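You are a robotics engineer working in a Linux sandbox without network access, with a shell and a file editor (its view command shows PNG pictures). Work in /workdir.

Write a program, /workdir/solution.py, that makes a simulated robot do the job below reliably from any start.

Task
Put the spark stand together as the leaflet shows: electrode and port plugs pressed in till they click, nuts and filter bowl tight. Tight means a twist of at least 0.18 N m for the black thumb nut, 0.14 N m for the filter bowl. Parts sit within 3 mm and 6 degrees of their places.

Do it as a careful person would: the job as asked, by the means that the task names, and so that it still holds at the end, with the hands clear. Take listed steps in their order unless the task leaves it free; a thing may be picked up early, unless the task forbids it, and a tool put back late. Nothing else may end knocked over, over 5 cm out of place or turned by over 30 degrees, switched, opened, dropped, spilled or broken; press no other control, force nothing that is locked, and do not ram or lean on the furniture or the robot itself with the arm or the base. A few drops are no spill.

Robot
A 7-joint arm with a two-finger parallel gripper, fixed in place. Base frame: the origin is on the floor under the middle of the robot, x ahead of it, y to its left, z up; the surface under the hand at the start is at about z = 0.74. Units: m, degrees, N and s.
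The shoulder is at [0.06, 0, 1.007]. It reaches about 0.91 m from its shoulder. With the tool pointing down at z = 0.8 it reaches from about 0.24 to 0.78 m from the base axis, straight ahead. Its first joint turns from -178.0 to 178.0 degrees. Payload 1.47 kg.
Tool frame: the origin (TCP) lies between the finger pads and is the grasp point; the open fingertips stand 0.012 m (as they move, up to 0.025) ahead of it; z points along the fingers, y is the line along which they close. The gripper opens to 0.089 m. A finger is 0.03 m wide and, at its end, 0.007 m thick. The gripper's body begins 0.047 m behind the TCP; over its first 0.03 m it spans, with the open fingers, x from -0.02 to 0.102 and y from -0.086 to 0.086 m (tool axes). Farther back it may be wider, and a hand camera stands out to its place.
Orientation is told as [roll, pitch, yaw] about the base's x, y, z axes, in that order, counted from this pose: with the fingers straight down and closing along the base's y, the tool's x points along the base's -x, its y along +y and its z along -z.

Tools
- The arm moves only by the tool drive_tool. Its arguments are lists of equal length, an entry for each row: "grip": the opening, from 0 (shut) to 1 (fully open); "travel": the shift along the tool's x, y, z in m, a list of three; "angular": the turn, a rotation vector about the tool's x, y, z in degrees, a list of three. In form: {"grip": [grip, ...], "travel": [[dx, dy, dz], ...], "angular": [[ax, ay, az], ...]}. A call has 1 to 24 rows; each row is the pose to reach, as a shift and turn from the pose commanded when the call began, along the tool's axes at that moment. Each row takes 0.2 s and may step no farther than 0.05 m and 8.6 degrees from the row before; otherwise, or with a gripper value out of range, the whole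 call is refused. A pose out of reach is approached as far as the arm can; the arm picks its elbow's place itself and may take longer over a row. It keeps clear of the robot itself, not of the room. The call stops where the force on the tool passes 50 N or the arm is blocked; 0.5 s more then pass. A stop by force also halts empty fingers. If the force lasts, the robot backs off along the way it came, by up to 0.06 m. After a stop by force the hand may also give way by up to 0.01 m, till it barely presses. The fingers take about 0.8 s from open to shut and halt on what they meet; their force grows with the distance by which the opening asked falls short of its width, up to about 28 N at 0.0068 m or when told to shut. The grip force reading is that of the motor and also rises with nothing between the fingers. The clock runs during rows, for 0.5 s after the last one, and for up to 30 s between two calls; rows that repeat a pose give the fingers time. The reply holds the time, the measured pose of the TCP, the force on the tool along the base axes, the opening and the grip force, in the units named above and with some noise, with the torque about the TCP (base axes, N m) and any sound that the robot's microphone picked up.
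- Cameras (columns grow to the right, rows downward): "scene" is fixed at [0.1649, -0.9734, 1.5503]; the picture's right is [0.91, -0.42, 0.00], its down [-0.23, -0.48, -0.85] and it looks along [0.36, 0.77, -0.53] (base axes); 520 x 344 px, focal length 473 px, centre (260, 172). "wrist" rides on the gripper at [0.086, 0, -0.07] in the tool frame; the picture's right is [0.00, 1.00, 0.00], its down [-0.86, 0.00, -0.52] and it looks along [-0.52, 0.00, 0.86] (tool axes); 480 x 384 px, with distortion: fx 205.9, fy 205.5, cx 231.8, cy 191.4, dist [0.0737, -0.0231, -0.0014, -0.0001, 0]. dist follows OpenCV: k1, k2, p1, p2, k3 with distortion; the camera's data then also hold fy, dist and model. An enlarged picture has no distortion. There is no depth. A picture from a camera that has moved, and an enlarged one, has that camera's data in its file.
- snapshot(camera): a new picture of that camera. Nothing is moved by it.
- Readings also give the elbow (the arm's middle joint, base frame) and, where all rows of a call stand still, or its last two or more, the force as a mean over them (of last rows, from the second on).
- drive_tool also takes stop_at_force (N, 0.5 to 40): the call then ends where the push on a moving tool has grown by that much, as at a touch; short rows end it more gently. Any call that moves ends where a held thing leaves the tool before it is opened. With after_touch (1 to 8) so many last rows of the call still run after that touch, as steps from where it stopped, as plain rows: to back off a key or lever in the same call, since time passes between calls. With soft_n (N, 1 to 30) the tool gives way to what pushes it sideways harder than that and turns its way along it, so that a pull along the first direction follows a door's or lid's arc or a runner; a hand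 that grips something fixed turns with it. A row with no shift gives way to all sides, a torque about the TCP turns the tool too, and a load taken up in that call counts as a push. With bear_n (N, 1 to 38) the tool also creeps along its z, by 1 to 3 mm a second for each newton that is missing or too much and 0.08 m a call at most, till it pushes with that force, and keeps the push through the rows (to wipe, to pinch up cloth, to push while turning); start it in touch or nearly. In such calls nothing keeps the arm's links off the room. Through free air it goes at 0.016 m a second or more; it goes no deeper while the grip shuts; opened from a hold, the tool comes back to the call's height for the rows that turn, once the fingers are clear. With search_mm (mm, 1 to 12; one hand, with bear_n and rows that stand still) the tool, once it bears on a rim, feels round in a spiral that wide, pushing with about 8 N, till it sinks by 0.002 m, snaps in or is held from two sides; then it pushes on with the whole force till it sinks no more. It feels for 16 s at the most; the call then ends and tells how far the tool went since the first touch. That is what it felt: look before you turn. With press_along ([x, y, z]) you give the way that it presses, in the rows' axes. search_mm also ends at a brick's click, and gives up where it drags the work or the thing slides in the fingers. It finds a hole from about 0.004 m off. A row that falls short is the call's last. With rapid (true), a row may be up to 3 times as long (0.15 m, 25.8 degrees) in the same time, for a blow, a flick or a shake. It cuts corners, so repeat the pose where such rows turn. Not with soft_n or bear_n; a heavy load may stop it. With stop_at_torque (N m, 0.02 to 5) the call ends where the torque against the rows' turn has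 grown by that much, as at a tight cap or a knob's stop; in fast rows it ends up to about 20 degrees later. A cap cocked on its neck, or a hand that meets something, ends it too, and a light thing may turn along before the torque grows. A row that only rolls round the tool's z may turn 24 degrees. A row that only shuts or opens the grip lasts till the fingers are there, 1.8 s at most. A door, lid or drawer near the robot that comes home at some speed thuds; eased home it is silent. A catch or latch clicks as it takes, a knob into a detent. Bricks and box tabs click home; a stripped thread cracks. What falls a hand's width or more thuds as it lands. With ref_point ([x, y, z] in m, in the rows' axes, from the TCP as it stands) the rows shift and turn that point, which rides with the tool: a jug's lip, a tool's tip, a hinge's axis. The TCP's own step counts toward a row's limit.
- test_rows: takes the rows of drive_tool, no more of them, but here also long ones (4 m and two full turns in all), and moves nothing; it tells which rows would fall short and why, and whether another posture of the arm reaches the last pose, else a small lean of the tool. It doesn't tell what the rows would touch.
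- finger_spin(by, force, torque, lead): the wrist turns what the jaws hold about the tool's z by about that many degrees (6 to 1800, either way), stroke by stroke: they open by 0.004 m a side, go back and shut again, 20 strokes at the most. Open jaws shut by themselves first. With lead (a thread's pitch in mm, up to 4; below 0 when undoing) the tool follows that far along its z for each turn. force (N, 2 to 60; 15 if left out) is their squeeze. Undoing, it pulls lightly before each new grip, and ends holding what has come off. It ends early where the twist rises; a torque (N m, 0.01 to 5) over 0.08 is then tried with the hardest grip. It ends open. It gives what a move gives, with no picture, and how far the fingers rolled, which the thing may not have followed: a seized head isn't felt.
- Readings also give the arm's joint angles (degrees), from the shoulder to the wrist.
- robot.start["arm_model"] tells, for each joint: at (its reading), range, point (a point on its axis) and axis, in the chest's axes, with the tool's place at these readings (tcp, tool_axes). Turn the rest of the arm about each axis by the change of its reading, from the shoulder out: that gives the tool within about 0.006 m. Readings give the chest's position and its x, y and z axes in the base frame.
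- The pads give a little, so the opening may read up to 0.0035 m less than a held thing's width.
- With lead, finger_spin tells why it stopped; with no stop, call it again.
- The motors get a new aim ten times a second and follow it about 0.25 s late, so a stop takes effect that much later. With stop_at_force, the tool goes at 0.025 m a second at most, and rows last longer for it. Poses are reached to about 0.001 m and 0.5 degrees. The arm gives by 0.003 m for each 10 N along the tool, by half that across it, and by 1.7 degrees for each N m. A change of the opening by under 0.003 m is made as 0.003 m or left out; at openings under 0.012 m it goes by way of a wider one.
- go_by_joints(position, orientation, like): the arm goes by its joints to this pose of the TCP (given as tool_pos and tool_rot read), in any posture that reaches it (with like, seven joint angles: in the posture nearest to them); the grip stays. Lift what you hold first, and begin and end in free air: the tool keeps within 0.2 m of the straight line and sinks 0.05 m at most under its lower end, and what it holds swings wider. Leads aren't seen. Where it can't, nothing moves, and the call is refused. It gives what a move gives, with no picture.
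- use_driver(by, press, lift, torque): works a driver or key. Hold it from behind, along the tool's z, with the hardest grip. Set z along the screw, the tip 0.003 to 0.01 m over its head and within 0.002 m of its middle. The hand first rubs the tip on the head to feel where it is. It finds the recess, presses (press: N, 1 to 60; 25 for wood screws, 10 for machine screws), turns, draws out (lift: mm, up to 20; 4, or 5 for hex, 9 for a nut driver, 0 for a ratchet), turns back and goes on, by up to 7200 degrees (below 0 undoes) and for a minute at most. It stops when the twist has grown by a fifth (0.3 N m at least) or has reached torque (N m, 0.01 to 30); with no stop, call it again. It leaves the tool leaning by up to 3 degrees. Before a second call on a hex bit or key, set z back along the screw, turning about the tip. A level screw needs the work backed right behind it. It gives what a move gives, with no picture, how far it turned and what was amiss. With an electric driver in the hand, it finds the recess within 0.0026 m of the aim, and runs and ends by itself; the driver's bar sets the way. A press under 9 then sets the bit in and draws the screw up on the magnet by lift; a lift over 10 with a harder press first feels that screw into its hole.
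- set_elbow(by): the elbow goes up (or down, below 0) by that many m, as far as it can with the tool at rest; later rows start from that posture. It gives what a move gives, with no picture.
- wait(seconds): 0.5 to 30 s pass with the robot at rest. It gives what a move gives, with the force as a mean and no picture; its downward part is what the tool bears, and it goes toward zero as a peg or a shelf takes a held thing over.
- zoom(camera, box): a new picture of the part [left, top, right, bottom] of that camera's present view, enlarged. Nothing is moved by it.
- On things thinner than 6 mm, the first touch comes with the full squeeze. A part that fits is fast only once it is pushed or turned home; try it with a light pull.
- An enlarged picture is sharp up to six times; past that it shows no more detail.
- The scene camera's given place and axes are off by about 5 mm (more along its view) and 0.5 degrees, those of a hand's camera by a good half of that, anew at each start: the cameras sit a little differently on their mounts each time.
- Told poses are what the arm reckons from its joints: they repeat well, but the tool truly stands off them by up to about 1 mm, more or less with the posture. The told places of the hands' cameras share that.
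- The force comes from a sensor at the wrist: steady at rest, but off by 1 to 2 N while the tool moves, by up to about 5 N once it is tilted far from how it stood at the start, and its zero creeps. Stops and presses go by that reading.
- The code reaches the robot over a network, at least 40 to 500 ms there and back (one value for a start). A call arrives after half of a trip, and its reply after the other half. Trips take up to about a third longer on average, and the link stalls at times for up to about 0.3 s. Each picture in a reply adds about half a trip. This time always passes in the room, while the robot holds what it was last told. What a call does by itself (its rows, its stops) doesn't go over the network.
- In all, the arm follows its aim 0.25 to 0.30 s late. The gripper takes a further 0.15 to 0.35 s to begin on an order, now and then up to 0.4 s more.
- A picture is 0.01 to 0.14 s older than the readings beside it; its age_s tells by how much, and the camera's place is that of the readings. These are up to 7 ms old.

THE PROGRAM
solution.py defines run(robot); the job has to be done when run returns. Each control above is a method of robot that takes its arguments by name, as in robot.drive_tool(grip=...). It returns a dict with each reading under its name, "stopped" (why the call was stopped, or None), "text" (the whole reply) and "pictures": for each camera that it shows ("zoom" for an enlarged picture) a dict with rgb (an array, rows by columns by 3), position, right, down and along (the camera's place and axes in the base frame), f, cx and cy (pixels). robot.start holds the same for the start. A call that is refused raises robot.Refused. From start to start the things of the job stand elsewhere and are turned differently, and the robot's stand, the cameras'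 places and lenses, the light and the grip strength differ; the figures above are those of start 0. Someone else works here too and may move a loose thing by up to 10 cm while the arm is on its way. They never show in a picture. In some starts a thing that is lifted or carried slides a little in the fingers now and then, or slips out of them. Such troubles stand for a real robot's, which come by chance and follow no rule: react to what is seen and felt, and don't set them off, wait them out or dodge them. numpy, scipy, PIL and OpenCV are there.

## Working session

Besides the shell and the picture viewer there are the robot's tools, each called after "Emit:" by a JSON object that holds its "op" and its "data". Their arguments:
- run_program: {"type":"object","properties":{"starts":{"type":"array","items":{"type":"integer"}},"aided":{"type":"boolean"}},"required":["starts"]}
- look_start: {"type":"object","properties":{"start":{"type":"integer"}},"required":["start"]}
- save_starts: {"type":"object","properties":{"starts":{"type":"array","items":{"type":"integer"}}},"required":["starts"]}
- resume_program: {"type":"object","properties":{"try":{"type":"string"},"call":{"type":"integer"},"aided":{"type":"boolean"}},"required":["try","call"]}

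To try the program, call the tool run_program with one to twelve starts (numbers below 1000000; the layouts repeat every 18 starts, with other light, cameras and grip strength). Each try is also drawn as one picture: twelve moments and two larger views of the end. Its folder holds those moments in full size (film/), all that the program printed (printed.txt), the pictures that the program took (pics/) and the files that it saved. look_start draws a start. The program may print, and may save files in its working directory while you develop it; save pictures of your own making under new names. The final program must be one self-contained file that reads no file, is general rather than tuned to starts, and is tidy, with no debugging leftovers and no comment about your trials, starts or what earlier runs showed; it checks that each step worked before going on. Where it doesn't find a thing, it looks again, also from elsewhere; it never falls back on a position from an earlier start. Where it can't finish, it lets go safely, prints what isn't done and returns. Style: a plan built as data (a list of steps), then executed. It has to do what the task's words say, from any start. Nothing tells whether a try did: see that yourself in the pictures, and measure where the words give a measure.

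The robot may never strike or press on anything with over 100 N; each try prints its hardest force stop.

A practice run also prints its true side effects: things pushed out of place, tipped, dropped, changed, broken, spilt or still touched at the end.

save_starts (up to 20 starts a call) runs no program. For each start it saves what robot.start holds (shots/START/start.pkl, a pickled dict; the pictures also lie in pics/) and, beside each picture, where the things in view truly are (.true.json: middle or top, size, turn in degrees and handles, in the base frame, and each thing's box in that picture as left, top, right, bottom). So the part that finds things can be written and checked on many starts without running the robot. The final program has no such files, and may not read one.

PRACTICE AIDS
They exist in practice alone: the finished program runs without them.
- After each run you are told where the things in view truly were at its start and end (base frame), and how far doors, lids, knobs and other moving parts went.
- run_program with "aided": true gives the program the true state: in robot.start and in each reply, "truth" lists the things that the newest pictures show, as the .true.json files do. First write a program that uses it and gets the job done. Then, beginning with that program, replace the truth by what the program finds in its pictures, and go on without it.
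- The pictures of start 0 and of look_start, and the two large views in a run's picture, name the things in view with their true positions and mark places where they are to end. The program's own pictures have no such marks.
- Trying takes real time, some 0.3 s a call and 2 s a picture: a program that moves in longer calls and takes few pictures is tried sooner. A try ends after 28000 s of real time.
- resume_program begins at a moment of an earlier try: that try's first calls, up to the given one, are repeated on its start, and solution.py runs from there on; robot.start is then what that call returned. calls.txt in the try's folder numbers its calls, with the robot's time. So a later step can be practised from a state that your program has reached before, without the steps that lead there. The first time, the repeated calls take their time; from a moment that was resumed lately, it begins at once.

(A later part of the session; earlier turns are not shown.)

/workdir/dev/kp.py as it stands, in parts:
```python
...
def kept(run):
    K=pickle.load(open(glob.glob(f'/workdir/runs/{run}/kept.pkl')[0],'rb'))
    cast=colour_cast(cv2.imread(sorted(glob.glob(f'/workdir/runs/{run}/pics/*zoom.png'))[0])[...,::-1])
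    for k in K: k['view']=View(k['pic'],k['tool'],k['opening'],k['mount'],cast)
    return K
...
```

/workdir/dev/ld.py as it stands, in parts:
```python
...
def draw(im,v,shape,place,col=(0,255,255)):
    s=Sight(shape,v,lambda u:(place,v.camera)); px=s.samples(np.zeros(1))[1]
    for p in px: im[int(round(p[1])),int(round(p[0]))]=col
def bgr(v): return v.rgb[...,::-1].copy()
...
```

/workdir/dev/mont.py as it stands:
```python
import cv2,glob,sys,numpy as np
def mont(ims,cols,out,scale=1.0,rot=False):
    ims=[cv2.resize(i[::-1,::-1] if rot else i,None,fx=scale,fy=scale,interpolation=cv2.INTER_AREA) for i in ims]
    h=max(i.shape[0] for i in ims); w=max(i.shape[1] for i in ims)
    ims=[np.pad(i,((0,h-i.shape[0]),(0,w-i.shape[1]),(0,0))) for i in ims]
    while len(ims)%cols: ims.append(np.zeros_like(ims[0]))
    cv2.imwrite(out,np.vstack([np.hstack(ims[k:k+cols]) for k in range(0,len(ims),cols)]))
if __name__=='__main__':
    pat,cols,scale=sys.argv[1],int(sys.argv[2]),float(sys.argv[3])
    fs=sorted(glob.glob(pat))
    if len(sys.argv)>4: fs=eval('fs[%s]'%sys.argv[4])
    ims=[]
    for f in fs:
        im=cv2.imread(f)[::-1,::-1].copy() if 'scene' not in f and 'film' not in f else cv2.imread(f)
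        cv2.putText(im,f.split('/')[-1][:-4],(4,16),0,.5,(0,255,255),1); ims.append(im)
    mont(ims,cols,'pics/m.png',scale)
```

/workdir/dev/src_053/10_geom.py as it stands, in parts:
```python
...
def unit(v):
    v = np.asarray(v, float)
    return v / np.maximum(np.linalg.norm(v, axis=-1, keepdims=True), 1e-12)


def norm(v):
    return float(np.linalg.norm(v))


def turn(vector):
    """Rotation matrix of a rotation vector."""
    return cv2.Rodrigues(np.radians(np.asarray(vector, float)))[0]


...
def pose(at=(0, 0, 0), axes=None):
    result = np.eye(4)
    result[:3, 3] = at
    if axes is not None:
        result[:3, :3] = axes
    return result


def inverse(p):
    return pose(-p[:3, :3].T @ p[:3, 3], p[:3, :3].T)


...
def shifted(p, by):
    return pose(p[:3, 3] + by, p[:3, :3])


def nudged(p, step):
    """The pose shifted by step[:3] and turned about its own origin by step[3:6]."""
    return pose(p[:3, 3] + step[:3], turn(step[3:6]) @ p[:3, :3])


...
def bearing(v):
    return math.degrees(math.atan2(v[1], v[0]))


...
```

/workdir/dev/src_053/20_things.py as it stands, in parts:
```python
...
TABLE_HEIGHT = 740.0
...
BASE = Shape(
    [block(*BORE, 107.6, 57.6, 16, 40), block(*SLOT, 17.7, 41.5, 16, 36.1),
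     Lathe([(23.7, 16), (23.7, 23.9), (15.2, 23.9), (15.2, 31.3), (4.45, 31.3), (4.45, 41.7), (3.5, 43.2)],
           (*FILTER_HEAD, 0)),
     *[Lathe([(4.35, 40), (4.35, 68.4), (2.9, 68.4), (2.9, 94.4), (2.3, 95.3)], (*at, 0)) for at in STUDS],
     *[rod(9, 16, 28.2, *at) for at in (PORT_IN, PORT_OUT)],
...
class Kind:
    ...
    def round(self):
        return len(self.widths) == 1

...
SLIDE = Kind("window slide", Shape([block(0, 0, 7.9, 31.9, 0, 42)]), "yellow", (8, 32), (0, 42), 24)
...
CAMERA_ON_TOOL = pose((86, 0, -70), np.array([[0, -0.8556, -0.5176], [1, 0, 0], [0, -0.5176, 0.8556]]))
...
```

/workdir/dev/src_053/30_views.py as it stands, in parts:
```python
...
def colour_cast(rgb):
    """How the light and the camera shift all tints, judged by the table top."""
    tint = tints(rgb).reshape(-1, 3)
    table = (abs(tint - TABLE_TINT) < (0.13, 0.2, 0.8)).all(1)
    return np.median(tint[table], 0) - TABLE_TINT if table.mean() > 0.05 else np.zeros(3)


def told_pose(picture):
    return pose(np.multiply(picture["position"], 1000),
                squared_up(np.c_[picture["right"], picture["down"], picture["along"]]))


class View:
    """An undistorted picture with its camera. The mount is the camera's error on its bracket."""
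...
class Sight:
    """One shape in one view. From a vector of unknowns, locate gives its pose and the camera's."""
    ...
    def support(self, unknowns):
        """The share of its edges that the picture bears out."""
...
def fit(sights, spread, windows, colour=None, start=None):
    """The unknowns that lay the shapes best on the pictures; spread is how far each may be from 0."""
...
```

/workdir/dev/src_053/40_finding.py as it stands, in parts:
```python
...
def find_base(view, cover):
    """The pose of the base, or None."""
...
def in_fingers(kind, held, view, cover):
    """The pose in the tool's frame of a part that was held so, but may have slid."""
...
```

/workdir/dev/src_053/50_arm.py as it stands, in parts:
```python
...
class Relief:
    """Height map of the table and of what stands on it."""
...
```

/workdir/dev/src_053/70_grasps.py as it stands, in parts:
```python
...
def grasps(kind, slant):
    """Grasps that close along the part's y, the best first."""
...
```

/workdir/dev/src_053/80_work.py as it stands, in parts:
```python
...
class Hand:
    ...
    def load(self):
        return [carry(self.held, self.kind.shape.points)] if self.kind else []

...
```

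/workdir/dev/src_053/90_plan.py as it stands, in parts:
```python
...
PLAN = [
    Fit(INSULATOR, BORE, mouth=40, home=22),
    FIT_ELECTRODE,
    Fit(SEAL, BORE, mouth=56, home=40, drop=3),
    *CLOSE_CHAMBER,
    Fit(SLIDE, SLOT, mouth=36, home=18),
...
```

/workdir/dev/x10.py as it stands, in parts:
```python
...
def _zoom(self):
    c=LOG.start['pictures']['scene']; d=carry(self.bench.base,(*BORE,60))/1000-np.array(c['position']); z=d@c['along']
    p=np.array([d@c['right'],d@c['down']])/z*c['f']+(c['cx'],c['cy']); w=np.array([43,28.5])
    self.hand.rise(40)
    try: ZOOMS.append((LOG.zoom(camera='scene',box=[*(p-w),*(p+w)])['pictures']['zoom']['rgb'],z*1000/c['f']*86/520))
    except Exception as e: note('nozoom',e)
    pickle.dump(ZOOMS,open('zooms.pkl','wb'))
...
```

View /workdir/dev/v.png

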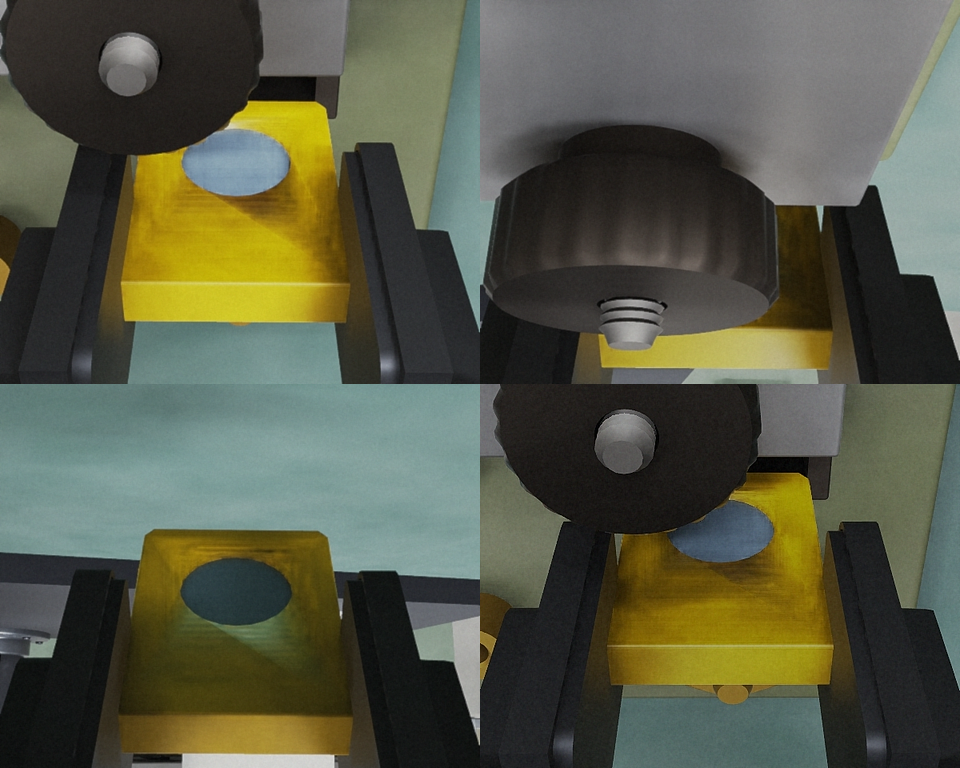

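```bash
cd /workdir && cat src/60_bench.py; cat dev/ld.py; cat dev/sub.py | head -40
```

```text
# ---------------------------------------------------------------------------
# Looking round, and keeping track of what is where.
# ---------------------------------------------------------------------------

class Eye:
    """The hand's camera."""

    def __init__(self, arm):
        self.arm = arm
        self.lens = arm.robot.start["pictures"]["wrist"]
        self.bracket = inverse(arm.tool) @ told_pose(self.lens)
        self.mount, self.cast = np.eye(4), None

    def picture(self, point=None, span=None):
        """The whole view, or an enlarged one that is span wide at the point."""
        height, width = self.lens["rgb"].shape[:2]
        box = np.array([0.0, 0.0, width, height])
        if point is not None:
            seen = carry(inverse(self.arm.tool @ self.bracket @ self.mount), point)
            centre = seen[:2] / seen[2] * self.lens["f"] + (self.lens["cx"], self.lens["cy"])
            size = box[2:] * np.clip(self.lens["f"] * span / seen[2] / width, 1 / 6, 1)
            corner = np.clip(centre - size / 2, 0, box[2:] - size)
            box = np.r_[corner, corner + size]
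        picture = self.arm.robot.zoom(camera="wrist", box=box.tolist())["pictures"]["zoom"]
        if self.cast is None:
            self.cast = colour_cast(picture["rgb"])
        return View(picture, told_pose(picture) @ inverse(self.bracket), self.arm.opening, self.mount, self.cast)

    def stations(self, point, distance, relief):
        """Tool poses from which the point is in plain view, with their joint angles and a cost for each."""
        tools, costs = [], []
        for yaw, lean, (across, up), stretch in itertools.product(
                range(0, 360, 30), (-15, 5, 30), ((0, -6), (-24, -14), (24, -14)), (1.0, 1.6)):
            attitude = hand_axes(bearing(point) + yaw, lean)
            ray = unit([math.tan(math.radians(across)), math.tan(math.radians(up)), 1])
            tools.append(pose(point - attitude @ carry(CAMERA_ON_TOOL, ray * distance * stretch), attitude))
            costs.append(60 * (stretch - 1) + 0.2 * abs(across) + 0.2 * abs(lean - 5))
        tools, costs = np.array(tools), np.array(costs)
        joints, ease = self.arm.ease(tools, relief)
        usable = ease > 4
        usable[usable] = relief.headroom(tools[usable], self.arm.skin(), 18) > 20
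        costs = costs + [40 * relief.hides(point[None] + 6 * Z, (tool @ CAMERA_ON_TOOL)[:3, 3])[0] for tool in tools]
        return tools[usable], joints[usable], costs[usable]

    def look(self, point, span, distance, relief, count, unlike=()):
        """Pictures of a point from well separated directions, the first of them from above."""
        tools, joints, costs = self.stations(point, distance, relief)
        if not len(tools):
            raise Setback("a spot cannot be looked at")
        directions = unit((tools @ CAMERA_ON_TOOL)[:, :3, 3] - point)
        slants, views = np.degrees(np.arccos(directions[:, 2])), []
        for _ in range(count):
            earlier = [unit(view.eye - point) for view in [*unlike, *views]]
            if earlier:
                apart = np.degrees(np.arccos((directions @ np.transpose(earlier)).max(1).clip(-1, 1)))
                dislike = 3 * np.maximum(45 - apart, 0) + 2 * np.maximum(slants - 45, 0)
            else:
                dislike = 2 * np.maximum(slants - 10, 0)
            effort = 0.15 * abs(joints - self.arm.joints).max(1)
            self.arm.travel(tools[(costs + dislike + effort).argmin()], relief)
            views.append(self.picture(point, span))
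        return views


class Bench:
    """What is known of the table and of the things on it."""

    def __init__(self, eye, wanted):
        self.eye, self.arm = eye, eye.arm
        self.wanted = list(wanted)      # the kinds of the parts that are still to be fitted
        self.base = None
        self.boards, self.leaflet = [], []
        self.loose, self.fitted = [], {}
        self.mistaken = []
        self.overview, self.surveyed = None, False

    def assembly(self):
        return [(part.kind.shape, self.base @ part.place) for part in self.fitted.values()]

    def fixed(self):
        return [(BASE, self.base)] + self.boards + self.leaflet + self.assembly()

    def floor(self):
        """Relief of all that a loose part may lie on."""
        return Relief([(BASE, self.base)] + self.boards + self.assembly(), self.table)

    def relief(self, without=None):
        things = self.fixed() + [(part.kind.shape, part.place) for part in self.loose]
        return Relief([(shape, place) for shape, place in things
                       if without is None or shape is not without.kind.shape
                       or norm(place[:3, 3] - without.place[:3, 3]) > 12], self.table)

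    @property
    def table(self):
        return self.base[2, 3]

    def rise_to_overview(self, direction):
        tall = Relief([], TABLE_HEIGHT + 160)
        self.arm.travel(pose(heading(direction) * 470 + Z * (TABLE_HEIGHT + 390), hand_axes(direction + 180, 28)), tall)
        self.overview = self.eye.picture()

    def find_fixed_things(self):
        """Finds the base, the boards and the leaflet from high above."""
        ahead = 0 if self.base is None else bearing(self.base[:3, 3])
        for aside in (0, 20, -20, 45, -45, 75, -75):
            self.rise_to_overview(ahead + aside)
            base = find_base(self.overview, Relief(self.assembly(), TABLE_HEIGHT))
            if base is not None:
                break
        else:
            raise Setback("the base is not to be seen")
        if abs(wrapped(bearing(base[:3, 3]) - ahead - aside)) > 8:
            self.rise_to_overview(bearing(base[:3, 3]))
        self.base = base if self.base is None else pose(np.r_[base[:2, 3], self.table], base[:3, :3])
        self.boards = find_boards(self.overview, self.eye.picture)
        leaflet = find_leaflet(self.overview)
        if leaflet is None:
            leaflet = pose(base[:3, 3] + 140 * heading(bearing(base[:3, 3])), turn(Z * (bearing(base[:3, 3]) - 90)))
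        self.leaflet = [(LEAFLET, leaflet)]

    def calibrate(self):
        """Looks at the base from all round, to learn just how the camera sits and where the base is."""
        middle, relief, views = self.base[:3, 3] + 30 * Z, self.relief(), []
        for yaw, lean, distance in ((180, 20, 250), (-100, -10, 230), (-35, 15, 210), (35, 0, 260), (100, 5, 210)):
            attitude = hand_axes(bearing(middle) + yaw, lean)
            tools = [pose(middle - attitude @ carry(CAMERA_ON_TOOL, unit((0, -0.14, 1)) * (distance + more)), attitude)
                     for more in (0, 40, 80)]
            usable = (self.arm.ease(tools, relief)[1] > 0) & (relief.headroom(tools, self.arm.skin(), 18) > 35)
            if usable.any():
                self.arm.travel(tools[usable.argmax()], relief)
                views.append(self.eye.picture(middle, 290))
        if len(views) < 3:
            raise Setback("the base cannot be looked at from all round")
        correction, base, support = calibrate(views, self.base, Relief(self.assembly(), self.table))
        note("calibrated", round(support, 2))
        if support < 0.45:
            raise Setback("the base does not look as it should")
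        self.eye.mount, self.base = self.eye.mount @ correction, base
        self.overview.remount(self.eye.mount)

    def plausible(self, part):
        """Whether a part could be there: not inside anything, and not in mid-air."""
        core = carry(part.place, part.kind.shape.middle + 0.6 * (part.kind.shape.points - part.kind.shape.middle))
        buried = np.any([shape.holds(carry(inverse(place), core)) for shape, place in self.fixed()], 0)
        mistaken = any(kind is part.kind and norm(spot - part.middle) < 10 for kind, spot in self.mistaken)
        return np.mean(buried) < 0.4 and -8 < part.foot - self.table < 100 and not mistaken

    def sightings(self, kind, views):
        """All that could be a part of this kind in a pair of views."""
        floor, backdrop = self.floor(), Relief(self.leaflet, self.table)
        for first, view in enumerate(views):
            for pixel in blobs(kind, view, 7):
                if not backdrop.hides(view.ground(pixel, self.table + 12)[None], view.eye)[0]:
                    starts = guesses(kind, views[first:] + views[:first], pixel, floor)
                    part = best_fit([start for start in starts if self.plausible(start)][:3], views, floor)
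                    if part and part.merit > 0.45 and self.plausible(part):
                        yield part

    def survey(self, spots, span=430):
        """Looks round the spots for loose parts; what is known of other places is kept."""
        for spot in spots:
            spot = np.r_[spot[:2], self.table + 20]
            views = self.eye.look(spot, span, 330, self.relief(), 2)
            for index, (shape, place) in enumerate(self.boards):
                if norm(place[:2, 3] - spot[:2]) < 20:
                    level = shifted(place, Z * (self.table - place[2, 3]))
                    self.boards[index] = shape, fit_board(level, views, 5, (3, 2, 1.4, 1))
                    note("board", place[:3, 3].round(1), self.boards[index][1][:3, 3].round(1))
            found = [part for part in self.loose
                     if not all(view.shows(view.project(part.middle), 40) for view in views)]
            for kind in dict.fromkeys(self.wanted):
                found += self.sightings(kind, views)
            self.loose = []
            for part in sorted(found, key=lambda part: -part.merit):
                apart = all(norm(part.middle - other.middle) > 0.4 * (min(part.kind.widths) + min(other.kind.widths))
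                            for other in self.loose)
                if apart and len(self.known(part.kind)) < self.wanted.count(part.kind):
                    self.loose.append(part)

    def known(self, kind):
        return [part for part in self.loose if part.kind is kind]

    def examine(self, part):
        """Looks closely at a part; gives it as it now stands, or None if it is not there."""
        kind, relief = part.kind, self.relief()
        floor, cover = self.floor(), self.relief(without=part)
        span, views = 2 * kind.shape.reach + 60, []
        for count, enough in ((2, 0.72), (1, 0.62), (1, 0.5)):
            views += self.eye.look(part.middle, span, 170, relief, count, views)
            found = find_near(part, views, floor, cover)
            if found.merit < 0.35 or found.merit > enough:
                break
        self.loose.remove(part)
        if found.merit < 0.5 or not self.plausible(found):
            return None
        sunk = floor.level_round(found.middle) - found.foot
        if 0 < sunk < 2:
            found.place = shifted(found.place, sunk * Z)
        note("sunk", round(sunk, 1))
        self.loose.append(found)
        return found

    def search_spots(self, last_seen):
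        """Lists of spots to look round for a missing part, each list farther afield than the one before."""
        base, ahead = self.base[:3, 3], bearing(self.base[:3, 3])
        if last_seen is not None:
            yield [last_seen]
        for _, place in self.boards:
            yield [place[:3, 3]]
        yield [base]
        for aside, out in ((0, 380), (35, 420), (-35, 420), (40, 680), (-40, 680), (15, 740), (-15, 740)):
            yield [heading(ahead + aside) * out]

    def locate(self, kind, last_seen=None):
        """A loose part of this kind, seen from close by just now."""
        searches = self.search_spots(last_seen)
        while True:
            for part in sorted(self.known(kind), key=lambda part: -part.merit):
                found = self.examine(part)
                if found:
                    return found
                self.mistaken.append((kind, part.middle))
                if last_seen is None:
                    last_seen = part.middle
                    searches = self.search_spots(last_seen)
            spots = next(searches, None)
            if spots is None:
                self.mistaken = []
                raise Setback(f"the {kind.name} is not to be seen")
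            self.survey(spots)

    def free_spots(self, near):
        """Spots of bare table to stand a part on, the handiest first."""
        cell = 10.0
        grid = level_grid(heading(bearing(self.base[:3, 3])) * 450, 400, cell, self.table)
        bare = (self.overview.overhead(["table"], grid)[0] > 0.3) & (self.relief().height(grid, 6) < self.table + 2)
        bare = cv2.morphologyEx(np.uint8(bare), cv2.MORPH_CLOSE, np.ones((2, 2)))
        room = cv2.distanceTransform(np.pad(bare, 1), cv2.DIST_L2, 5)[1:-1, 1:-1] * cell
        out = np.linalg.norm(grid[..., :2], axis=-1)
        cost = (0.15 * np.linalg.norm(grid - near, axis=-1) + abs(out - np.clip(out, 390, 520))
                + 3 * np.maximum(100 - room, 0) + 1e4 * (room < 45))
        spots = []
        while len(spots) < 4 and cost.min() < 1e4:
            spots.append(grid[np.unravel_index(cost.argmin(), cost.shape)])
            cost[np.linalg.norm(grid - spots[-1], axis=-1) < 110] = 1e4
        return spots
import glob,pickle,sys,time
for _f in sorted(glob.glob('/workdir/src/*.py')): exec(compile(open(_f).read(),_f,'exec'))
sys.path.insert(0,'/workdir/dev')
from mont import mont
def data(s):
    return pickle.load(open(glob.glob(f'/workdir/runs/008_start{s}/data.pkl')[0],'rb'))
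SS=[18,19,20,21,24,27,28,29,31,32,34,35]
def alltruth(D):
    th=[]
    for d in D:
        for t in d['truth']:
            if not any(t['name']==u['name'] and norm(np.subtract(t['centre'],u['centre']))<.012 for u in th): th.append(t)
    return th
def views(D,mount=np.eye(4)):
    cast=colour_cast(D[0]['pic']['rgb'])
    return [View(d['pic'],d['tool'],d['opening'],mount,cast) if d['tag']!='scene' else None for d in D]
def tr(th,n): return [t for t in th if t['name']==n]
def draw(im,v,shape,place,col=(0,255,255)):
    s=Sight(shape,v,lambda u:(place,v.camera)); px=s.samples(np.zeros(1))[1]
    for p in px: im[int(round(p[1])),int(round(p[0]))]=col
def bgr(v): return v.rgb[...,::-1].copy()
KINDS={k.name:k for k in (INSULATOR,ELECTRODE,SEAL,CHAMBER_RING,PLATE,NUT,SLIDE,CARTRIDGE,BOWL,BLUE_PLUG,RED_PLUG)}
def setup(s):
    D=data(s); m,b,B,lf=pickle.load(open('/workdir/dev/cal.pkl','rb'))[s]
    B=[(CHAMBER_BOARD if c else ARGON_BOARD,p) for c,p in B]
    return D,views(D,m),alltruth(D),b,B,lf
np.set_printoptions(precision=1,suppress=True,linewidth=200)
def sub(f,a,b,n=1):
    f='/workdir/src/'+f if '/' not in f else f
    s=open(f).read(); assert s.count(a)>=1,(f,a); open(f,'w').write(s.replace(a,b) if n==0 else s.replace(a,b,n))
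```

```bash
cd /workdir && cat src/70_grasps.py; grep -n -A42 "def finger_boxes" src/20_things.py; grep -n -B1 -A6 "^SLIDE" src/20_things.py
```

```text
# ---------------------------------------------------------------------------
# Choosing how to take a part so that it can also be set down.
# ---------------------------------------------------------------------------

@dataclass(frozen=True)
class Grasp:
    """A way to hold a part. Slant is the angle between the fingers and the part's axis."""

    held: np.ndarray        # the part's pose in the tool's frame
    width: float
    slant: float
    cost: float


@dataclass(frozen=True)
class Stance:
    """A pose of the hand at a part, with the opening that there is room for."""

    tool: np.ndarray
    opening: float
    cost: float


@functools.lru_cache(maxsize=None)
def grasps(kind, slant):
    """Grasps that close along the part's y, the best first."""
    width, found = kind.widths[-1], []
    attitude = turn(Y * slant) @ TOOL_DOWN
    heights = np.linspace(*kind.waist, 41)
    lines = heights[:, None] * Z + np.array([0] if kind.round else [0, -2.5, 2.5])[:, None, None] * X
    if slant == 0:
        tips = [(kind.tip + more) * Z for more in (0, 3, -3, 6, 9, 13)]
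    else:
        step = 1.5 if np.ptp(kind.waist) < 20 or kind is SLIDE else 3.0
        tips = [x * X + z * Z for x in np.arange(-15, 15.1, step)
                for z in np.arange(kind.waist[0] - 6, kind.waist[1] + 9, step)]
    for rank, tip in enumerate(tips):
        across, _, ahead = np.moveaxis((lines - tip) @ attitude, -1, 0)
        covered = max((abs(across) < PAD_WIDTH / 2 - 1) & (ahead < -0.4) & (ahead > -PAD_LENGTH), key=np.sum)
        contact = covered.mean() * np.ptp(kind.waist)
        held = inverse(pose(tip - attitude[:, 2] * fingertip(width), attitude))
        if contact >= min(5.5, 0.55 * np.ptp(kind.waist)) and carry(held, kind.shape.points)[:, 2].min() > -36:
            off_centre = abs(heights[covered].mean() - heights.mean()) + abs(tip[0]) / 5
            cost = 6 * rank if slant == 0 else 10 + 1.5 * max(20 - contact, 0) + 0.5 * off_centre
            found.append(Grasp(held, width, slant, cost))
    return sorted(found, key=lambda grasp: grasp.cost)


def equivalents(kind, place, step=15):
    """The poses in which a part looks the same as in this one, chosen so that its y is level."""
    places = [place]
    if kind.either_end and place[2, 2] < 0.3:
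        places.append(place @ pose(kind.height * Z, turn(Y * 180)))
    result = []
    for place in places:
        spins = (0, 180)
        if kind.round:
            level = bearing(place[2, :2]) if abs(place[2, 2]) < 0.999 else 0.0
            spins = level + (np.arange(0, 360, step) if abs(place[2, 2]) > 0.85 else
                             np.array([0, 180, 15, -15, 165, 195]))
        result += [place @ pose(axes=turn(Z * spin)) for spin in spins]
    return result


class Reach:
    """Rates poses of the hand at a part that may stand in any of several poses."""

    def __init__(self, arm, places, relief, gaps):
        self.arm, self.places, self.relief, self.gaps = arm, np.array(places), relief, gaps
        self.eased = {}

    def costs(self, grasp):
        """How awkward the arm is for each of the poses; all grasps of one slant are much alike in that."""
        if grasp.slant not in self.eased:
            tools = self.places @ inverse(grasp.held)
            costs = np.full(len(tools), np.inf)
            downward = tools[:, 2, 2] < -0.42
            if downward.any():
                joints, ease = self.arm.ease(tools[downward], self.relief)
                ease = np.minimum(ease, self.arm.ease(pose(45 * Z) @ tools[downward], self.relief)[1])
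                lean = np.degrees(np.arccos(-tools[downward, 2, 2].clip(-1, 1)))
                costs[downward] = np.where(ease > -1, np.maximum(20 - ease, 0) + 0.04 * abs(joints[:, 6])
                                           + 0.1 * lean + 40 * abs(tools[downward, 2, 1]), np.inf)
            self.eased[grasp.slant] = costs
        return self.eased[grasp.slant]

    def best(self, grasp):
        """The best stance for a grasp, or None."""
        costs, best = self.costs(grasp), None
        for index in np.argsort(costs):
            if costs[index] >= (best.cost if best else np.inf):
                break
            tool = self.places[index] @ inverse(grasp.held)
            if self.relief.elbow_room(tool, hand_skin(round(grasp.width))) == 0:
                continue
            for rank, gap in enumerate(self.gaps):
                opening = min(round(grasp.width + gap), 88)
                room = self.relief.elbow_room(tool, hand_skin(opening))
                cost = costs[index] + 8 * rank + 40 / max(room, 1e-6) - 4
                if room and (best is None or cost < best.cost):
                    best = Stance(tool, opening, cost)
        return best


def plan_move(kind, taking, setting, slants):
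    """The best (grasp, stance to take it, stance to set it down) over the slants, or None."""
    best, lowest = None, np.inf
    for slant in slants:
        for grasp in grasps(kind, slant):
            floor = grasp.cost + taking.costs(grasp).min()
            if floor >= lowest or floor + setting.costs(grasp).min() >= lowest:
                break
            take = taking.best(grasp)
            put = take and setting.best(grasp)
            if put and grasp.cost + take.cost + put.cost < lowest:
                best, lowest = (grasp, take, put), grasp.cost + take.cost + put.cost
    return best


PUSH_LENGTH = 30.0
# How the shut fingers may face a push: their turn, how far their face leads the TCP, and their shift to the side.
PUSH_FACES = [(side, lead, sign * aside) for side, lead, aside in ((90, 7, 10), (-90, 7, 10), (0, 16, 6), (180, 16, 6))
              for sign in (0, 1, -1)]


@dataclass(frozen=True)
class Push:
    """A level stroke of the shut fingers that moves a part."""

    start: np.ndarray
    way: np.ndarray
    stroke: float
    cost: float


def plan_push(arm, part, relief, others):
    """The push that takes a part best into the open and into easy reach, or None. Others is the relief without it."""
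    skin, points, pushes = hand_skin(0), carry(part.place, part.kind.shape.points), []
    foot, height = part.foot, np.ptp(points[:, 2])
    for yaw in range(0, 360, 20):
        way = heading(yaw)
        halfway, moved = points + way * PUSH_LENGTH / 2, points + way * PUSH_LENGTH
        if any((others.height(passed) > passed[:, 2] + 2).any() for passed in (halfway, moved)):
            continue
        crowding = np.mean([others.height(moved, margin) > foot + 2 for margin in (6, 12, 18)])
        out = norm((part.middle + way * PUSH_LENGTH)[:2])
        dislike = 100 * crowding + 0.4 * abs(out - np.clip(out, 390, 560))
        rear = part.middle + way * ((points - part.middle) @ way).min()
        for (side, lead, aside), lean, gap in itertools.product(PUSH_FACES, (0, 18, 35), (5, 15)):
            attitude = turn(heading(bearing(part.middle) - 90) * lean) @ hand_axes(yaw + side)
            first = rear - way * (lead + gap) + heading(yaw + 90) * aside - attitude[:, 2] * fingertip(0)
            path = np.array([pose(first + way * along, attitude) for along in np.linspace(0, gap + PUSH_LENGTH, 8)])
            path[:, 2, 3] += 2.5 - others.headroom(path, skin, 3).min()
            contact = carry(path[0], fingertip(0) * Z)[2] - foot
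            if contact < max(0.7 * height, height - 5) and relief.elbow_room(path[0], skin):
                cost = dislike + 3 * contact + 0.2 * (lean + lead + gap + abs(aside))
                pushes.append(Push(path[0], way, gap + PUSH_LENGTH, cost))
    for push in sorted(pushes, key=lambda push: push.cost):
        if arm.ease([shifted(push.start, by) for by in (0 * Z, 45 * Z, push.way * push.stroke)], others)[1].min() > 2:
            return push
    return None
98:def finger_boxes(opening):
99-    tip, inner = fingertip(opening), opening / 2
100-    spans = [(16, 7, tip - 40, tip), (12, 13, tip - 45, tip - 12), (13, 22, tip - 50, tip - 31),
101-             (13, 33, tip - 65, tip - 45), (13, 42, tip - 80, tip - 54)]
102-    return [Box((-half, min(side * inner, side * (inner + thick)), back),
103-                (half, max(side * inner, side * (inner + thick)), front))
104-            for half, thick, back, front in spans for side in (-1, 1)]
105-
106-
107-HAND_BODY = [Box((-24, -52, -85), (24, 52, -47)), Box((-40, -55, -150), (40, 55, -85)),
108-             Box((-60, -22, -140), (-36, 22, -82))]
109-CAMERA_BODY = [Box((70, -15, -100), (103, 15, -61)), Box((30, -6, -135), (85, 6, -90))]
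110-
111-
112-@functools.lru_cache(maxsize=None)
113-def hand_skin(opening):
114-    """Points spread over the hand at a (whole) opening."""
115-    return np.vstack([box.skin(4.0 if i < 4 else 7.0) for i, box in enumerate(finger_boxes(opening))]
116-                     + [box.skin(9.0) for box in HAND_BODY + CAMERA_BODY])
76-           "black", (27.5,), (5, 15), 3)
77:SLIDE = Kind("window slide", Shape([block(0, 0, 7.9, 31.9, 0, 42)]), "yellow", (8, 32), (0, 42), 24)
78-CARTRIDGE = Kind("filter cartridge", Shape([rod(11.9, 0, 36)], [rod(4.7, 0, 36)]),
79-                 "white", (23.5,), (0, 36), 14, either_end=True)
80-BOWL = Kind("filter bowl", Shape([Lathe([(21, 0), (21, 49), (17, 53)])], [rod(17, 0, 48)]),
81-            "green", (42,), (0, 49), 27)
82-BLUE_PLUG = Kind("blue port plug", PLUG_SHAPE, "blue", (18,), (10, 28), 12)
83-RED_PLUG = Kind("red port plug", PLUG_SHAPE, "red", (18,), (10, 28), 12)
--
85-TALLEST_PART = 65.0
86:SLIDE_WINDOW = 13.0
87-
88-FULL_OPENING = 88.9
89-PAD_WIDTH, PAD_LENGTH = 30.0, 37.0
90-CAMERA_ON_TOOL = pose((86, 0, -70), np.array([[0, -0.8556, -0.5176], [1, 0, 0], [0, -0.5176, 0.8556]]))
91-
92-
```

```bash
cd /workdir && for f in $(ls runs/0[2-5]*/log.txt); do awk -v f=$(basename $(dirname $f)) '/^# =====/{k=$3" "$4" "$5} /SLID/{print f, k, $0}' $f; done | tail -70; cat runs/0[2-5]*/log.txt | grep -c "^# held"; ls runs/048_start76
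```

```text
032_start37 sample table plate # held [-0.5 -0.1 -0. ] 0.29 [ 0.1 -0.1  5.7 -0.3] 0.8 SLID
032_start37 filter cartridge  # held [-0.5  0.  -0.1] 0.15 [-0.1  0.  -2.4  0.4] 0.63 SLID
032_start39 sample table plate # held [0.9 0.  0.2] 0.26 [0.1 0.  5.3 1.8] 0.92 SLID
032_start39 blue port plug # held [-0.5 -0.  -0.1] 0.26 [1.1 0.1 2.7 1.5] 0.99 SLID
032_start39 red port plug # held [0.3 0.  0.1] 0.46 [0.7 0.1 2.2 1.3] 0.99 SLID
032_start45 ceramic insulator  # held [-0.6  0.  -0.2] 0.46 [-1.9  0.   0.7  2. ] 0.72 SLID
032_start46 filter bowl  # held [0.5 0.1 0.1] 0.37 [-0.7 -0.   0.7 -4.8] 0.92 SLID
032_start46 blue port plug # held [0.4 0.  0.1] 0.56 [-1.  -0.   1.8 -1.3] 0.86 SLID
032_start48 sample table plate # held [-0.4  0.1 -0.1] 0.23 [-0.1 -0.1  6.5 -0.3] 0.78 SLID
032_start48 black thumb nut # held [ 0.5 -0.   0.1] 0.32 [ 1.6 -0.   0.5  4.2] 0.76 SLID
032_start48 filter bowl  # held [-0.3 -0.  -0.1] 0.23 [ 0.5 -0.  -3.9  0.3] 0.89 SLID
040_start37 off black thumb # held [ 0.1 -0.   0. ] 0.21 [ 2.7 -0.   6.3 -2. ] 0.84 SLID
040_start53 sealing ring  # held [ 0.4 -0.1  0.1] 0.21 [ 0.1 -0.4 -4.5 -0.2] 0.8 SLID
040_start56 red port plug # held [ 0.4 -0.   0.1] 0.39 [ 0.8 -0.1  2.1  1.8] 0.97 SLID
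040_start57 sample table plate # held [-0.2 -0.  -0.1] 0.23 [ 0.4 -0.1  5.   1.6] 0.85 SLID
041_start36 off black thumb # held [0.6 0.  0.1] 0.2 [-0.1  0.   2.6  0.1] 0.85 SLID
041_start36 off black thumb # held [ 1.2 -0.   0.3] 0.6 [-0.5 -0.   2.4 -0.5] 0.85 SLID
041_start37 off black thumb # held [1.2 0.1 0.3] 0.62 [-0.1  0.   2.   0.1] 0.82 SLID
041_start58 copper chamber ring # held [-0.1  0.  -0. ] 0.24 [ 0.4  0.2  5.1 -0.3] 0.97 SLID
041_start58 off black thumb # held [-0.1  0.  -0. ] 0.02 [0.7 0.1 4.4 0.7] 0.84 SLID
041_start59 copper chamber ring # held [-0. -0.  0.] 0.21 [-0.2  0.4  4.8 -1.7] 0.92 SLID
041_start62 filter bowl  # held [-0.1  0.  -0. ] 0.11 [-1.9 -0.1 -1.3 -0.4] 0.84 SLID
051_start74 off black thumb # held [0.5 0.  0.1] 0.25 [-0.8 -0.1  3.5  1.1] 0.8 SLID
051_start74 off black thumb # held [ 0.2 -0.   0. ] 0.11 [-0.9 -0.1  4.7  0.3] 0.85 SLID
376
calls.txt
film.png
printed.txt
solution.py
```

```bash
cd /workdir && cat > dev/t31.py <<'E'
exec(open('/workdir/dev/ld.py').read())
import json,os
from PIL import Image
def note(*a): print('  #',*a)
def keep(*a,**k): pass
def pic(f):
    d=json.load(open(f[:-4]+'.json')); d['rgb']=np.array(Image.open(f).convert('RGB')); return d
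class Run:
    def __init__(s,name):
        s.d=f'/workdir/runs/{name}/pics/'; s.files=sorted(glob.glob(s.d+'*_zoom.png'))
        s.cast=colour_cast(pic(s.files[0])['rgb']); s.mount=np.eye(4)
    def view(s,f,opening=88.9):
        if isinstance(f,int): f=s.d+'%03d_zoom.png'%f
        p=pic(f); return View(p,told_pose(p)@inverse(CAMERA_ON_TOOL),opening,s.mount,s.cast)
    def calibrate(s):
        vs=[s.view(f) for f in s.files[:12]]
        over=[v for v in vs if v.focal<260 and v.eye[2]>1100][-1]
        base=find_base(over,Relief([],TABLE_HEIGHT))
        cal=[v for v in vs if v.eye[2]<1080][:5]
        s.mount,s.base,sup=calibrate(cal,base,Relief([],base[2,3])); return sup
    def assembly(s):
        return [(st.kind.shape,s.base@pose((*st.at,st.home))) for st in PLAN[:7] if isinstance(st,Fit)]
if __name__=='__main__':
    r=Run('053_start98'); print(r.calibrate(), r.base[:3,3], bearing(r.base[:3,0]))
    v=r.view(584,31); rel=Relief([(BASE,r.base)]+r.assembly(),r.base[2,3])
    g=grasps(SLIDE,0)[0]
    for flip in (0,180):
      for dx in (0,.3,-.3):
        h=in_fingers(SLIDE,shifted(g.held@pose(axes=turn(Z*flip)),(dx,0,0)),v,rel)
    im=bgr(v); draw(im,v,SLIDE.shape,v.tool@g.held,(255,0,0)); draw(im,v,SLIDE.shape,v.tool@h,(0,0,255)); cv2.imwrite('dev/v.png',cv2.resize(im,None,fx=2,fy=2))
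E
python3 dev/t31.py
```

```text
  # slabs [0.24, 0.75]
0.7829036303833488 [557.5 -31.8 740.6] -170.5011464921021
  # held [-0.1 -0.   0. ] 0.72 [-2.4  0.   2.4  1.1] 0.94 SLID
  # held [ 0.1 -0.   0.1] 0.75 [-0.5 -0.   0.3 -1. ] 0.93 
  # held [ 0.1 -0.   0.1] 0.73 [-2.2  0.   2.5  1.2] 0.94 SLID
  # held [-0.1 -0.   0. ] 0.72 [-2.5  0.   2.5  1.2] 0.94 SLID
  # held [ 0.1 -0.   0.1] 0.75 [ 1.5  0.   1.6 37.8] 0.93 SLID
  # held [ 0.1 -0.   0.1] 0.73 [-2.2  0.   2.5  1.2] 0.94 SLID
```

```bash
cd /workdir && ls -la runs/*/*.pkl | awk '{print $5,$9}' | tail -50; cat dev/x12.py | head -30; ls runs/053_start9[0-7]/pics | wc -l
```

```text
29346431 runs/017_start44/kept.pkl
27131508 runs/017_start49/kept.pkl
2768828 runs/024_start36/kept.pkl
5 runs/026_start36/kept.pkl
5 runs/027_start36/kept.pkl
2768828 runs/028_start36/kept.pkl
4429949 runs/029_start36/kept.pkl
5 runs/030_start36/kept.pkl
5 runs/031_start36/kept.pkl
27131511 runs/032_start36/kept.pkl
27685321 runs/032_start37/kept.pkl
27685329 runs/032_start39/kept.pkl
26577701 runs/032_start43/kept.pkl
27685329 runs/032_start45/kept.pkl
27685321 runs/032_start46/kept.pkl
28239026 runs/032_start47/kept.pkl
27685321 runs/032_start48/kept.pkl
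32738090 runs/039_start36/zooms.pkl
14950163 runs/040_start36/kept.pkl
1073587 runs/040_start36/zooms.pkl
15503973 runs/040_start37/kept.pkl
1073587 runs/040_start37/zooms.pkl
15503973 runs/040_start50/kept.pkl
1073587 runs/040_start50/zooms.pkl
28792957 runs/040_start51/kept.pkl
1073587 runs/040_start51/zooms.pkl
14950163 runs/040_start52/kept.pkl
1073587 runs/040_start52/zooms.pkl
27131511 runs/040_start53/kept.pkl
1073587 runs/040_start53/zooms.pkl
14950163 runs/040_start54/kept.pkl
1073587 runs/040_start54/zooms.pkl
14950163 runs/040_start55/kept.pkl
1073587 runs/040_start55/zooms.pkl
27131511 runs/040_start56/kept.pkl
1073587 runs/040_start56/zooms.pkl
15503983 runs/040_start57/kept.pkl
1073587 runs/040_start57/zooms.pkl
31560826 runs/041_start36/kept.pkl
31560826 runs/041_start37/kept.pkl
31560826 runs/041_start50/kept.pkl
20486850 runs/041_start52/kept.pkl
12181750 runs/041_start53/kept.pkl
27131511 runs/041_start56/kept.pkl
32114650 runs/041_start57/kept.pkl
32114475 runs/041_start58/kept.pkl
32114654 runs/041_start59/kept.pkl
27685329 runs/041_start60/kept.pkl
26577701 runs/041_start61/kept.pkl
27685321 runs/041_start62/kept.pkl
def nut53(robot):
    f=Fitter(robot,PLAN[6:]); f.bench.base=pose((391,-496,740),turn(Z*-51))
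    f.bench.fitted={s:Part(s.kind,pose((*s.at,s.home))) for s in PLAN[:6]}
    f.arm.grip=46
    Fitter.run_down=lambda *a:(_ for _ in ()).throw(SystemError('seated'))
    print(f.persist(PLAN[6]))
def nut52(robot):
    f=Fitter(robot,PLAN); arm=f.arm; z0=arm.tool[2,3]; home=arm.tool
    def show(tag): print(tag,round(arm.tool[2,3]-z0,1),arm.force[2],arm.torque[2],round(arm.opening,1),[(t['centre'][2],t['yaw']) for t in LOG.now if 'nut' in t['name'] and t['centre'][0]>0.5])
    def look(): LOG.snapshot(camera='wrist')
    look(); show('start')
    for a in (100,270,500):
        print(a,arm.spin(a,1,0.2)); look(); show('in')
        r=arm.spin(-a-400,1,0.5); print(r); look(); show('out')
        if 'come off' in r: return
def run(robot):
    global LOG
    if not robot.start.get('pictures',{}).get('wrist'): robot.start=dict(robot.start,pictures=robot.snapshot(camera="wrist")["pictures"])
    LOG=Logged(robot)
    try: (nut53 if robot.start['tool_pos'][1]<-0.3 else nut52)(LOG)
    except Exception: print(traceback.format_exc()[-300:]); note(traceback.format_exc())
2103
```

```bash
cd /workdir && nproc && cat > dev/t32.py <<'E'
exec(open('/workdir/dev/t31.py').read().split("if __name__")[0])
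from multiprocessing import Pool
cv2.setNumThreads(1)
def note(*a): pass
FREE=np.array((6, 0.2, 8, 0.3, 10, 0.3))
def cands(kind,held,view,cover):
    centred, back = held @ pose(kind.shape.middle), pose(-kind.shape.middle)
    sight = Sight(kind.shape, view, lambda u: (view.tool @ nudged(centred, u) @ back, view.camera), cover)
    fine, free = (1.6, 1.1, 0.8, 0.5), FREE
    firm = fit([sight], (0.6, 0.2, 0.3, 0.2, 0.2, 0.2), fine)
    down = unit(view.tool[2, :3] * (-1, 0, -1))
    starts = [np.r_[down * drop, 0, twist, 0] for drop in (0, 5, 10) for twist in (0, 12, -12)]
    starts += [fit([sight], free, (7, 5, 3, 2), kind.colour, start) for start in starts[::3]]
    us=[firm]+[fit([sight], free, (4, 3, 2, *fine), start=start) for start in starts]
    return np.array(us),np.array([sight.support(u) for u in us])
def job(f):
    K=pickle.load(open(f,'rb')); out=[]; rng=np.random.default_rng(1)
    bases=[k['base'] for k in K if k['tag']=='seat']
    if not bases: return out
    cast=np.median([colour_cast(k['pic']['rgb']) for k in K],0)
    for k in K:
        if k['tag']!='held': continue
        kind=KINDS[k['kind']]; v=View(k['pic'],k['tool'],k['opening'],k['mount'],cast); b=bases[0]
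        idx=[i for i,s in enumerate(PLAN) if isinstance(s,Fit) and s.kind is kind][0]
        cover=Relief([(BASE,b)]+[(s.kind.shape,b@pose((*s.at,s.home))) for s in PLAN[:idx] if isinstance(s,Fit)],b[2,3])
        m=pose(kind.shape.middle); down=unit(v.tool[2,:3]*(-1,0,-1))
        ps=[np.zeros(6),np.r_[-5*down,0,0,0],np.r_[-3*down,0,rng.choice([-12,12]),0]]
        ps+=[np.r_[rng.normal(0,.4),0,rng.normal(0,.3),0,0,0] for _ in range(8 if kind is SLIDE else 1)]
        for j,p in enumerate(ps):
            out.append((f.split('/')[-2],k['n'],kind.name,j,p,*cands(kind,nudged(k['held']@m,p)@inverse(m),v,cover)))
    return out
if __name__=='__main__':
    fs=[f for f in glob.glob('/workdir/runs/0[34]*/kept.pkl') if os.path.getsize(f)>2e7]
    with Pool() as P: R=sum(P.map(job,fs,1),[])
    pickle.dump(R,open('/workdir/dev/heldc.pkl','wb')); print(len(R))
E
time OMP_NUM_THREADS=1 OPENBLAS_NUM_THREADS=1 python3 dev/t32.py
```

```text
2
1309
real	3m55.932s
user	7m32.834s
sys	0m1.062s
```

```bash
cd /workdir && cat > dev/t33.py <<'E'
import pickle,numpy as np,collections
np.set_printoptions(precision=1,suppress=True,linewidth=200)
R=pickle.load(open('dev/heldc.pkl','rb')); FREE=np.array((6,.2,8,.3,10,.3)); norm=np.linalg.norm
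def choose(us,su,w):
    m=su-w*norm(us/FREE,axis=1); i=1+m[1:].argmax(); l=us[i]
    slid=norm(l[:3])>2 or abs(l[4])>3.5
    return l if slid and m[i]>1.1*su[0]+0.05 else us[0]
ref={(r[0],r[1]):choose(r[5],r[6],0.1) for r in R if r[3]==0}
for w in (0,.03,.06,.1,.15):
    st=collections.defaultdict(list)
    for run,n,k,j,p,us,su in R:
        e=choose(us,su,w)+p-ref[run,n]
        st[('slide' if 'slide' in k else 'other',min(j,3))].append((norm(e[:3]),abs(e[4])))
    print('w',w,{f'{a}{b}':f'{(np.array(v)[:,0]>1.5).sum()}/{(np.array(v)[:,1]>6).sum()}/{len(v)} max{np.array(v)[:,1].max():.0f}' for (a,b),v in sorted(st.items())})
for run,n,k,j,p,us,su in R:
    if j==0 and norm(choose(us,su,0)-choose(us,su,.06))>.7: print(run,n,k,choose(us,su,0),choose(us,su,.06),su.round(2).max(),su[0].round(2))
E
python3 dev/t33.py
```

```text
w 0 {'other0': '0/0/286 max0', 'other1': '18/0/286 max5', 'other2': '27/17/286 max11', 'other3': '5/0/286 max2', 'slide0': '0/0/15 max0', 'slide1': '4/1/15 max13', 'slide2': '4/0/15 max1', 'slide3': '8/3/120 max37'}
w 0.03 {'other0': '0/0/286 max0', 'other1': '18/0/286 max5', 'other2': '28/18/286 max11', 'other3': '5/0/286 max2', 'slide0': '0/0/15 max0', 'slide1': '3/0/15 max1', 'slide2': '4/0/15 max1', 'slide3': '4/0/120 max2'}
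w 0.06 {'other0': '0/0/286 max0', 'other1': '19/0/286 max5', 'other2': '28/19/286 max11', 'other3': '5/0/286 max2', 'slide0': '0/0/15 max0', 'slide1': '3/0/15 max1', 'slide2': '3/0/15 max1', 'slide3': '1/0/120 max1'}
w 0.1 {'other0': '0/0/286 max0', 'other1': '20/0/286 max5', 'other2': '31/22/286 max11', 'other3': '5/0/286 max2', 'slide0': '0/0/15 max0', 'slide1': '3/0/15 max1', 'slide2': '3/0/15 max1', 'slide3': '0/0/120 max1'}
w 0.15 {'other0': '0/0/286 max0', 'other1': '25/0/286 max5', 'other2': '41/33/286 max12', 'other3': '5/0/286 max1', 'slide0': '0/0/15 max0', 'slide1': '3/0/15 max1', 'slide2': '3/0/15 max1', 'slide3': '0/0/120 max1'}
```

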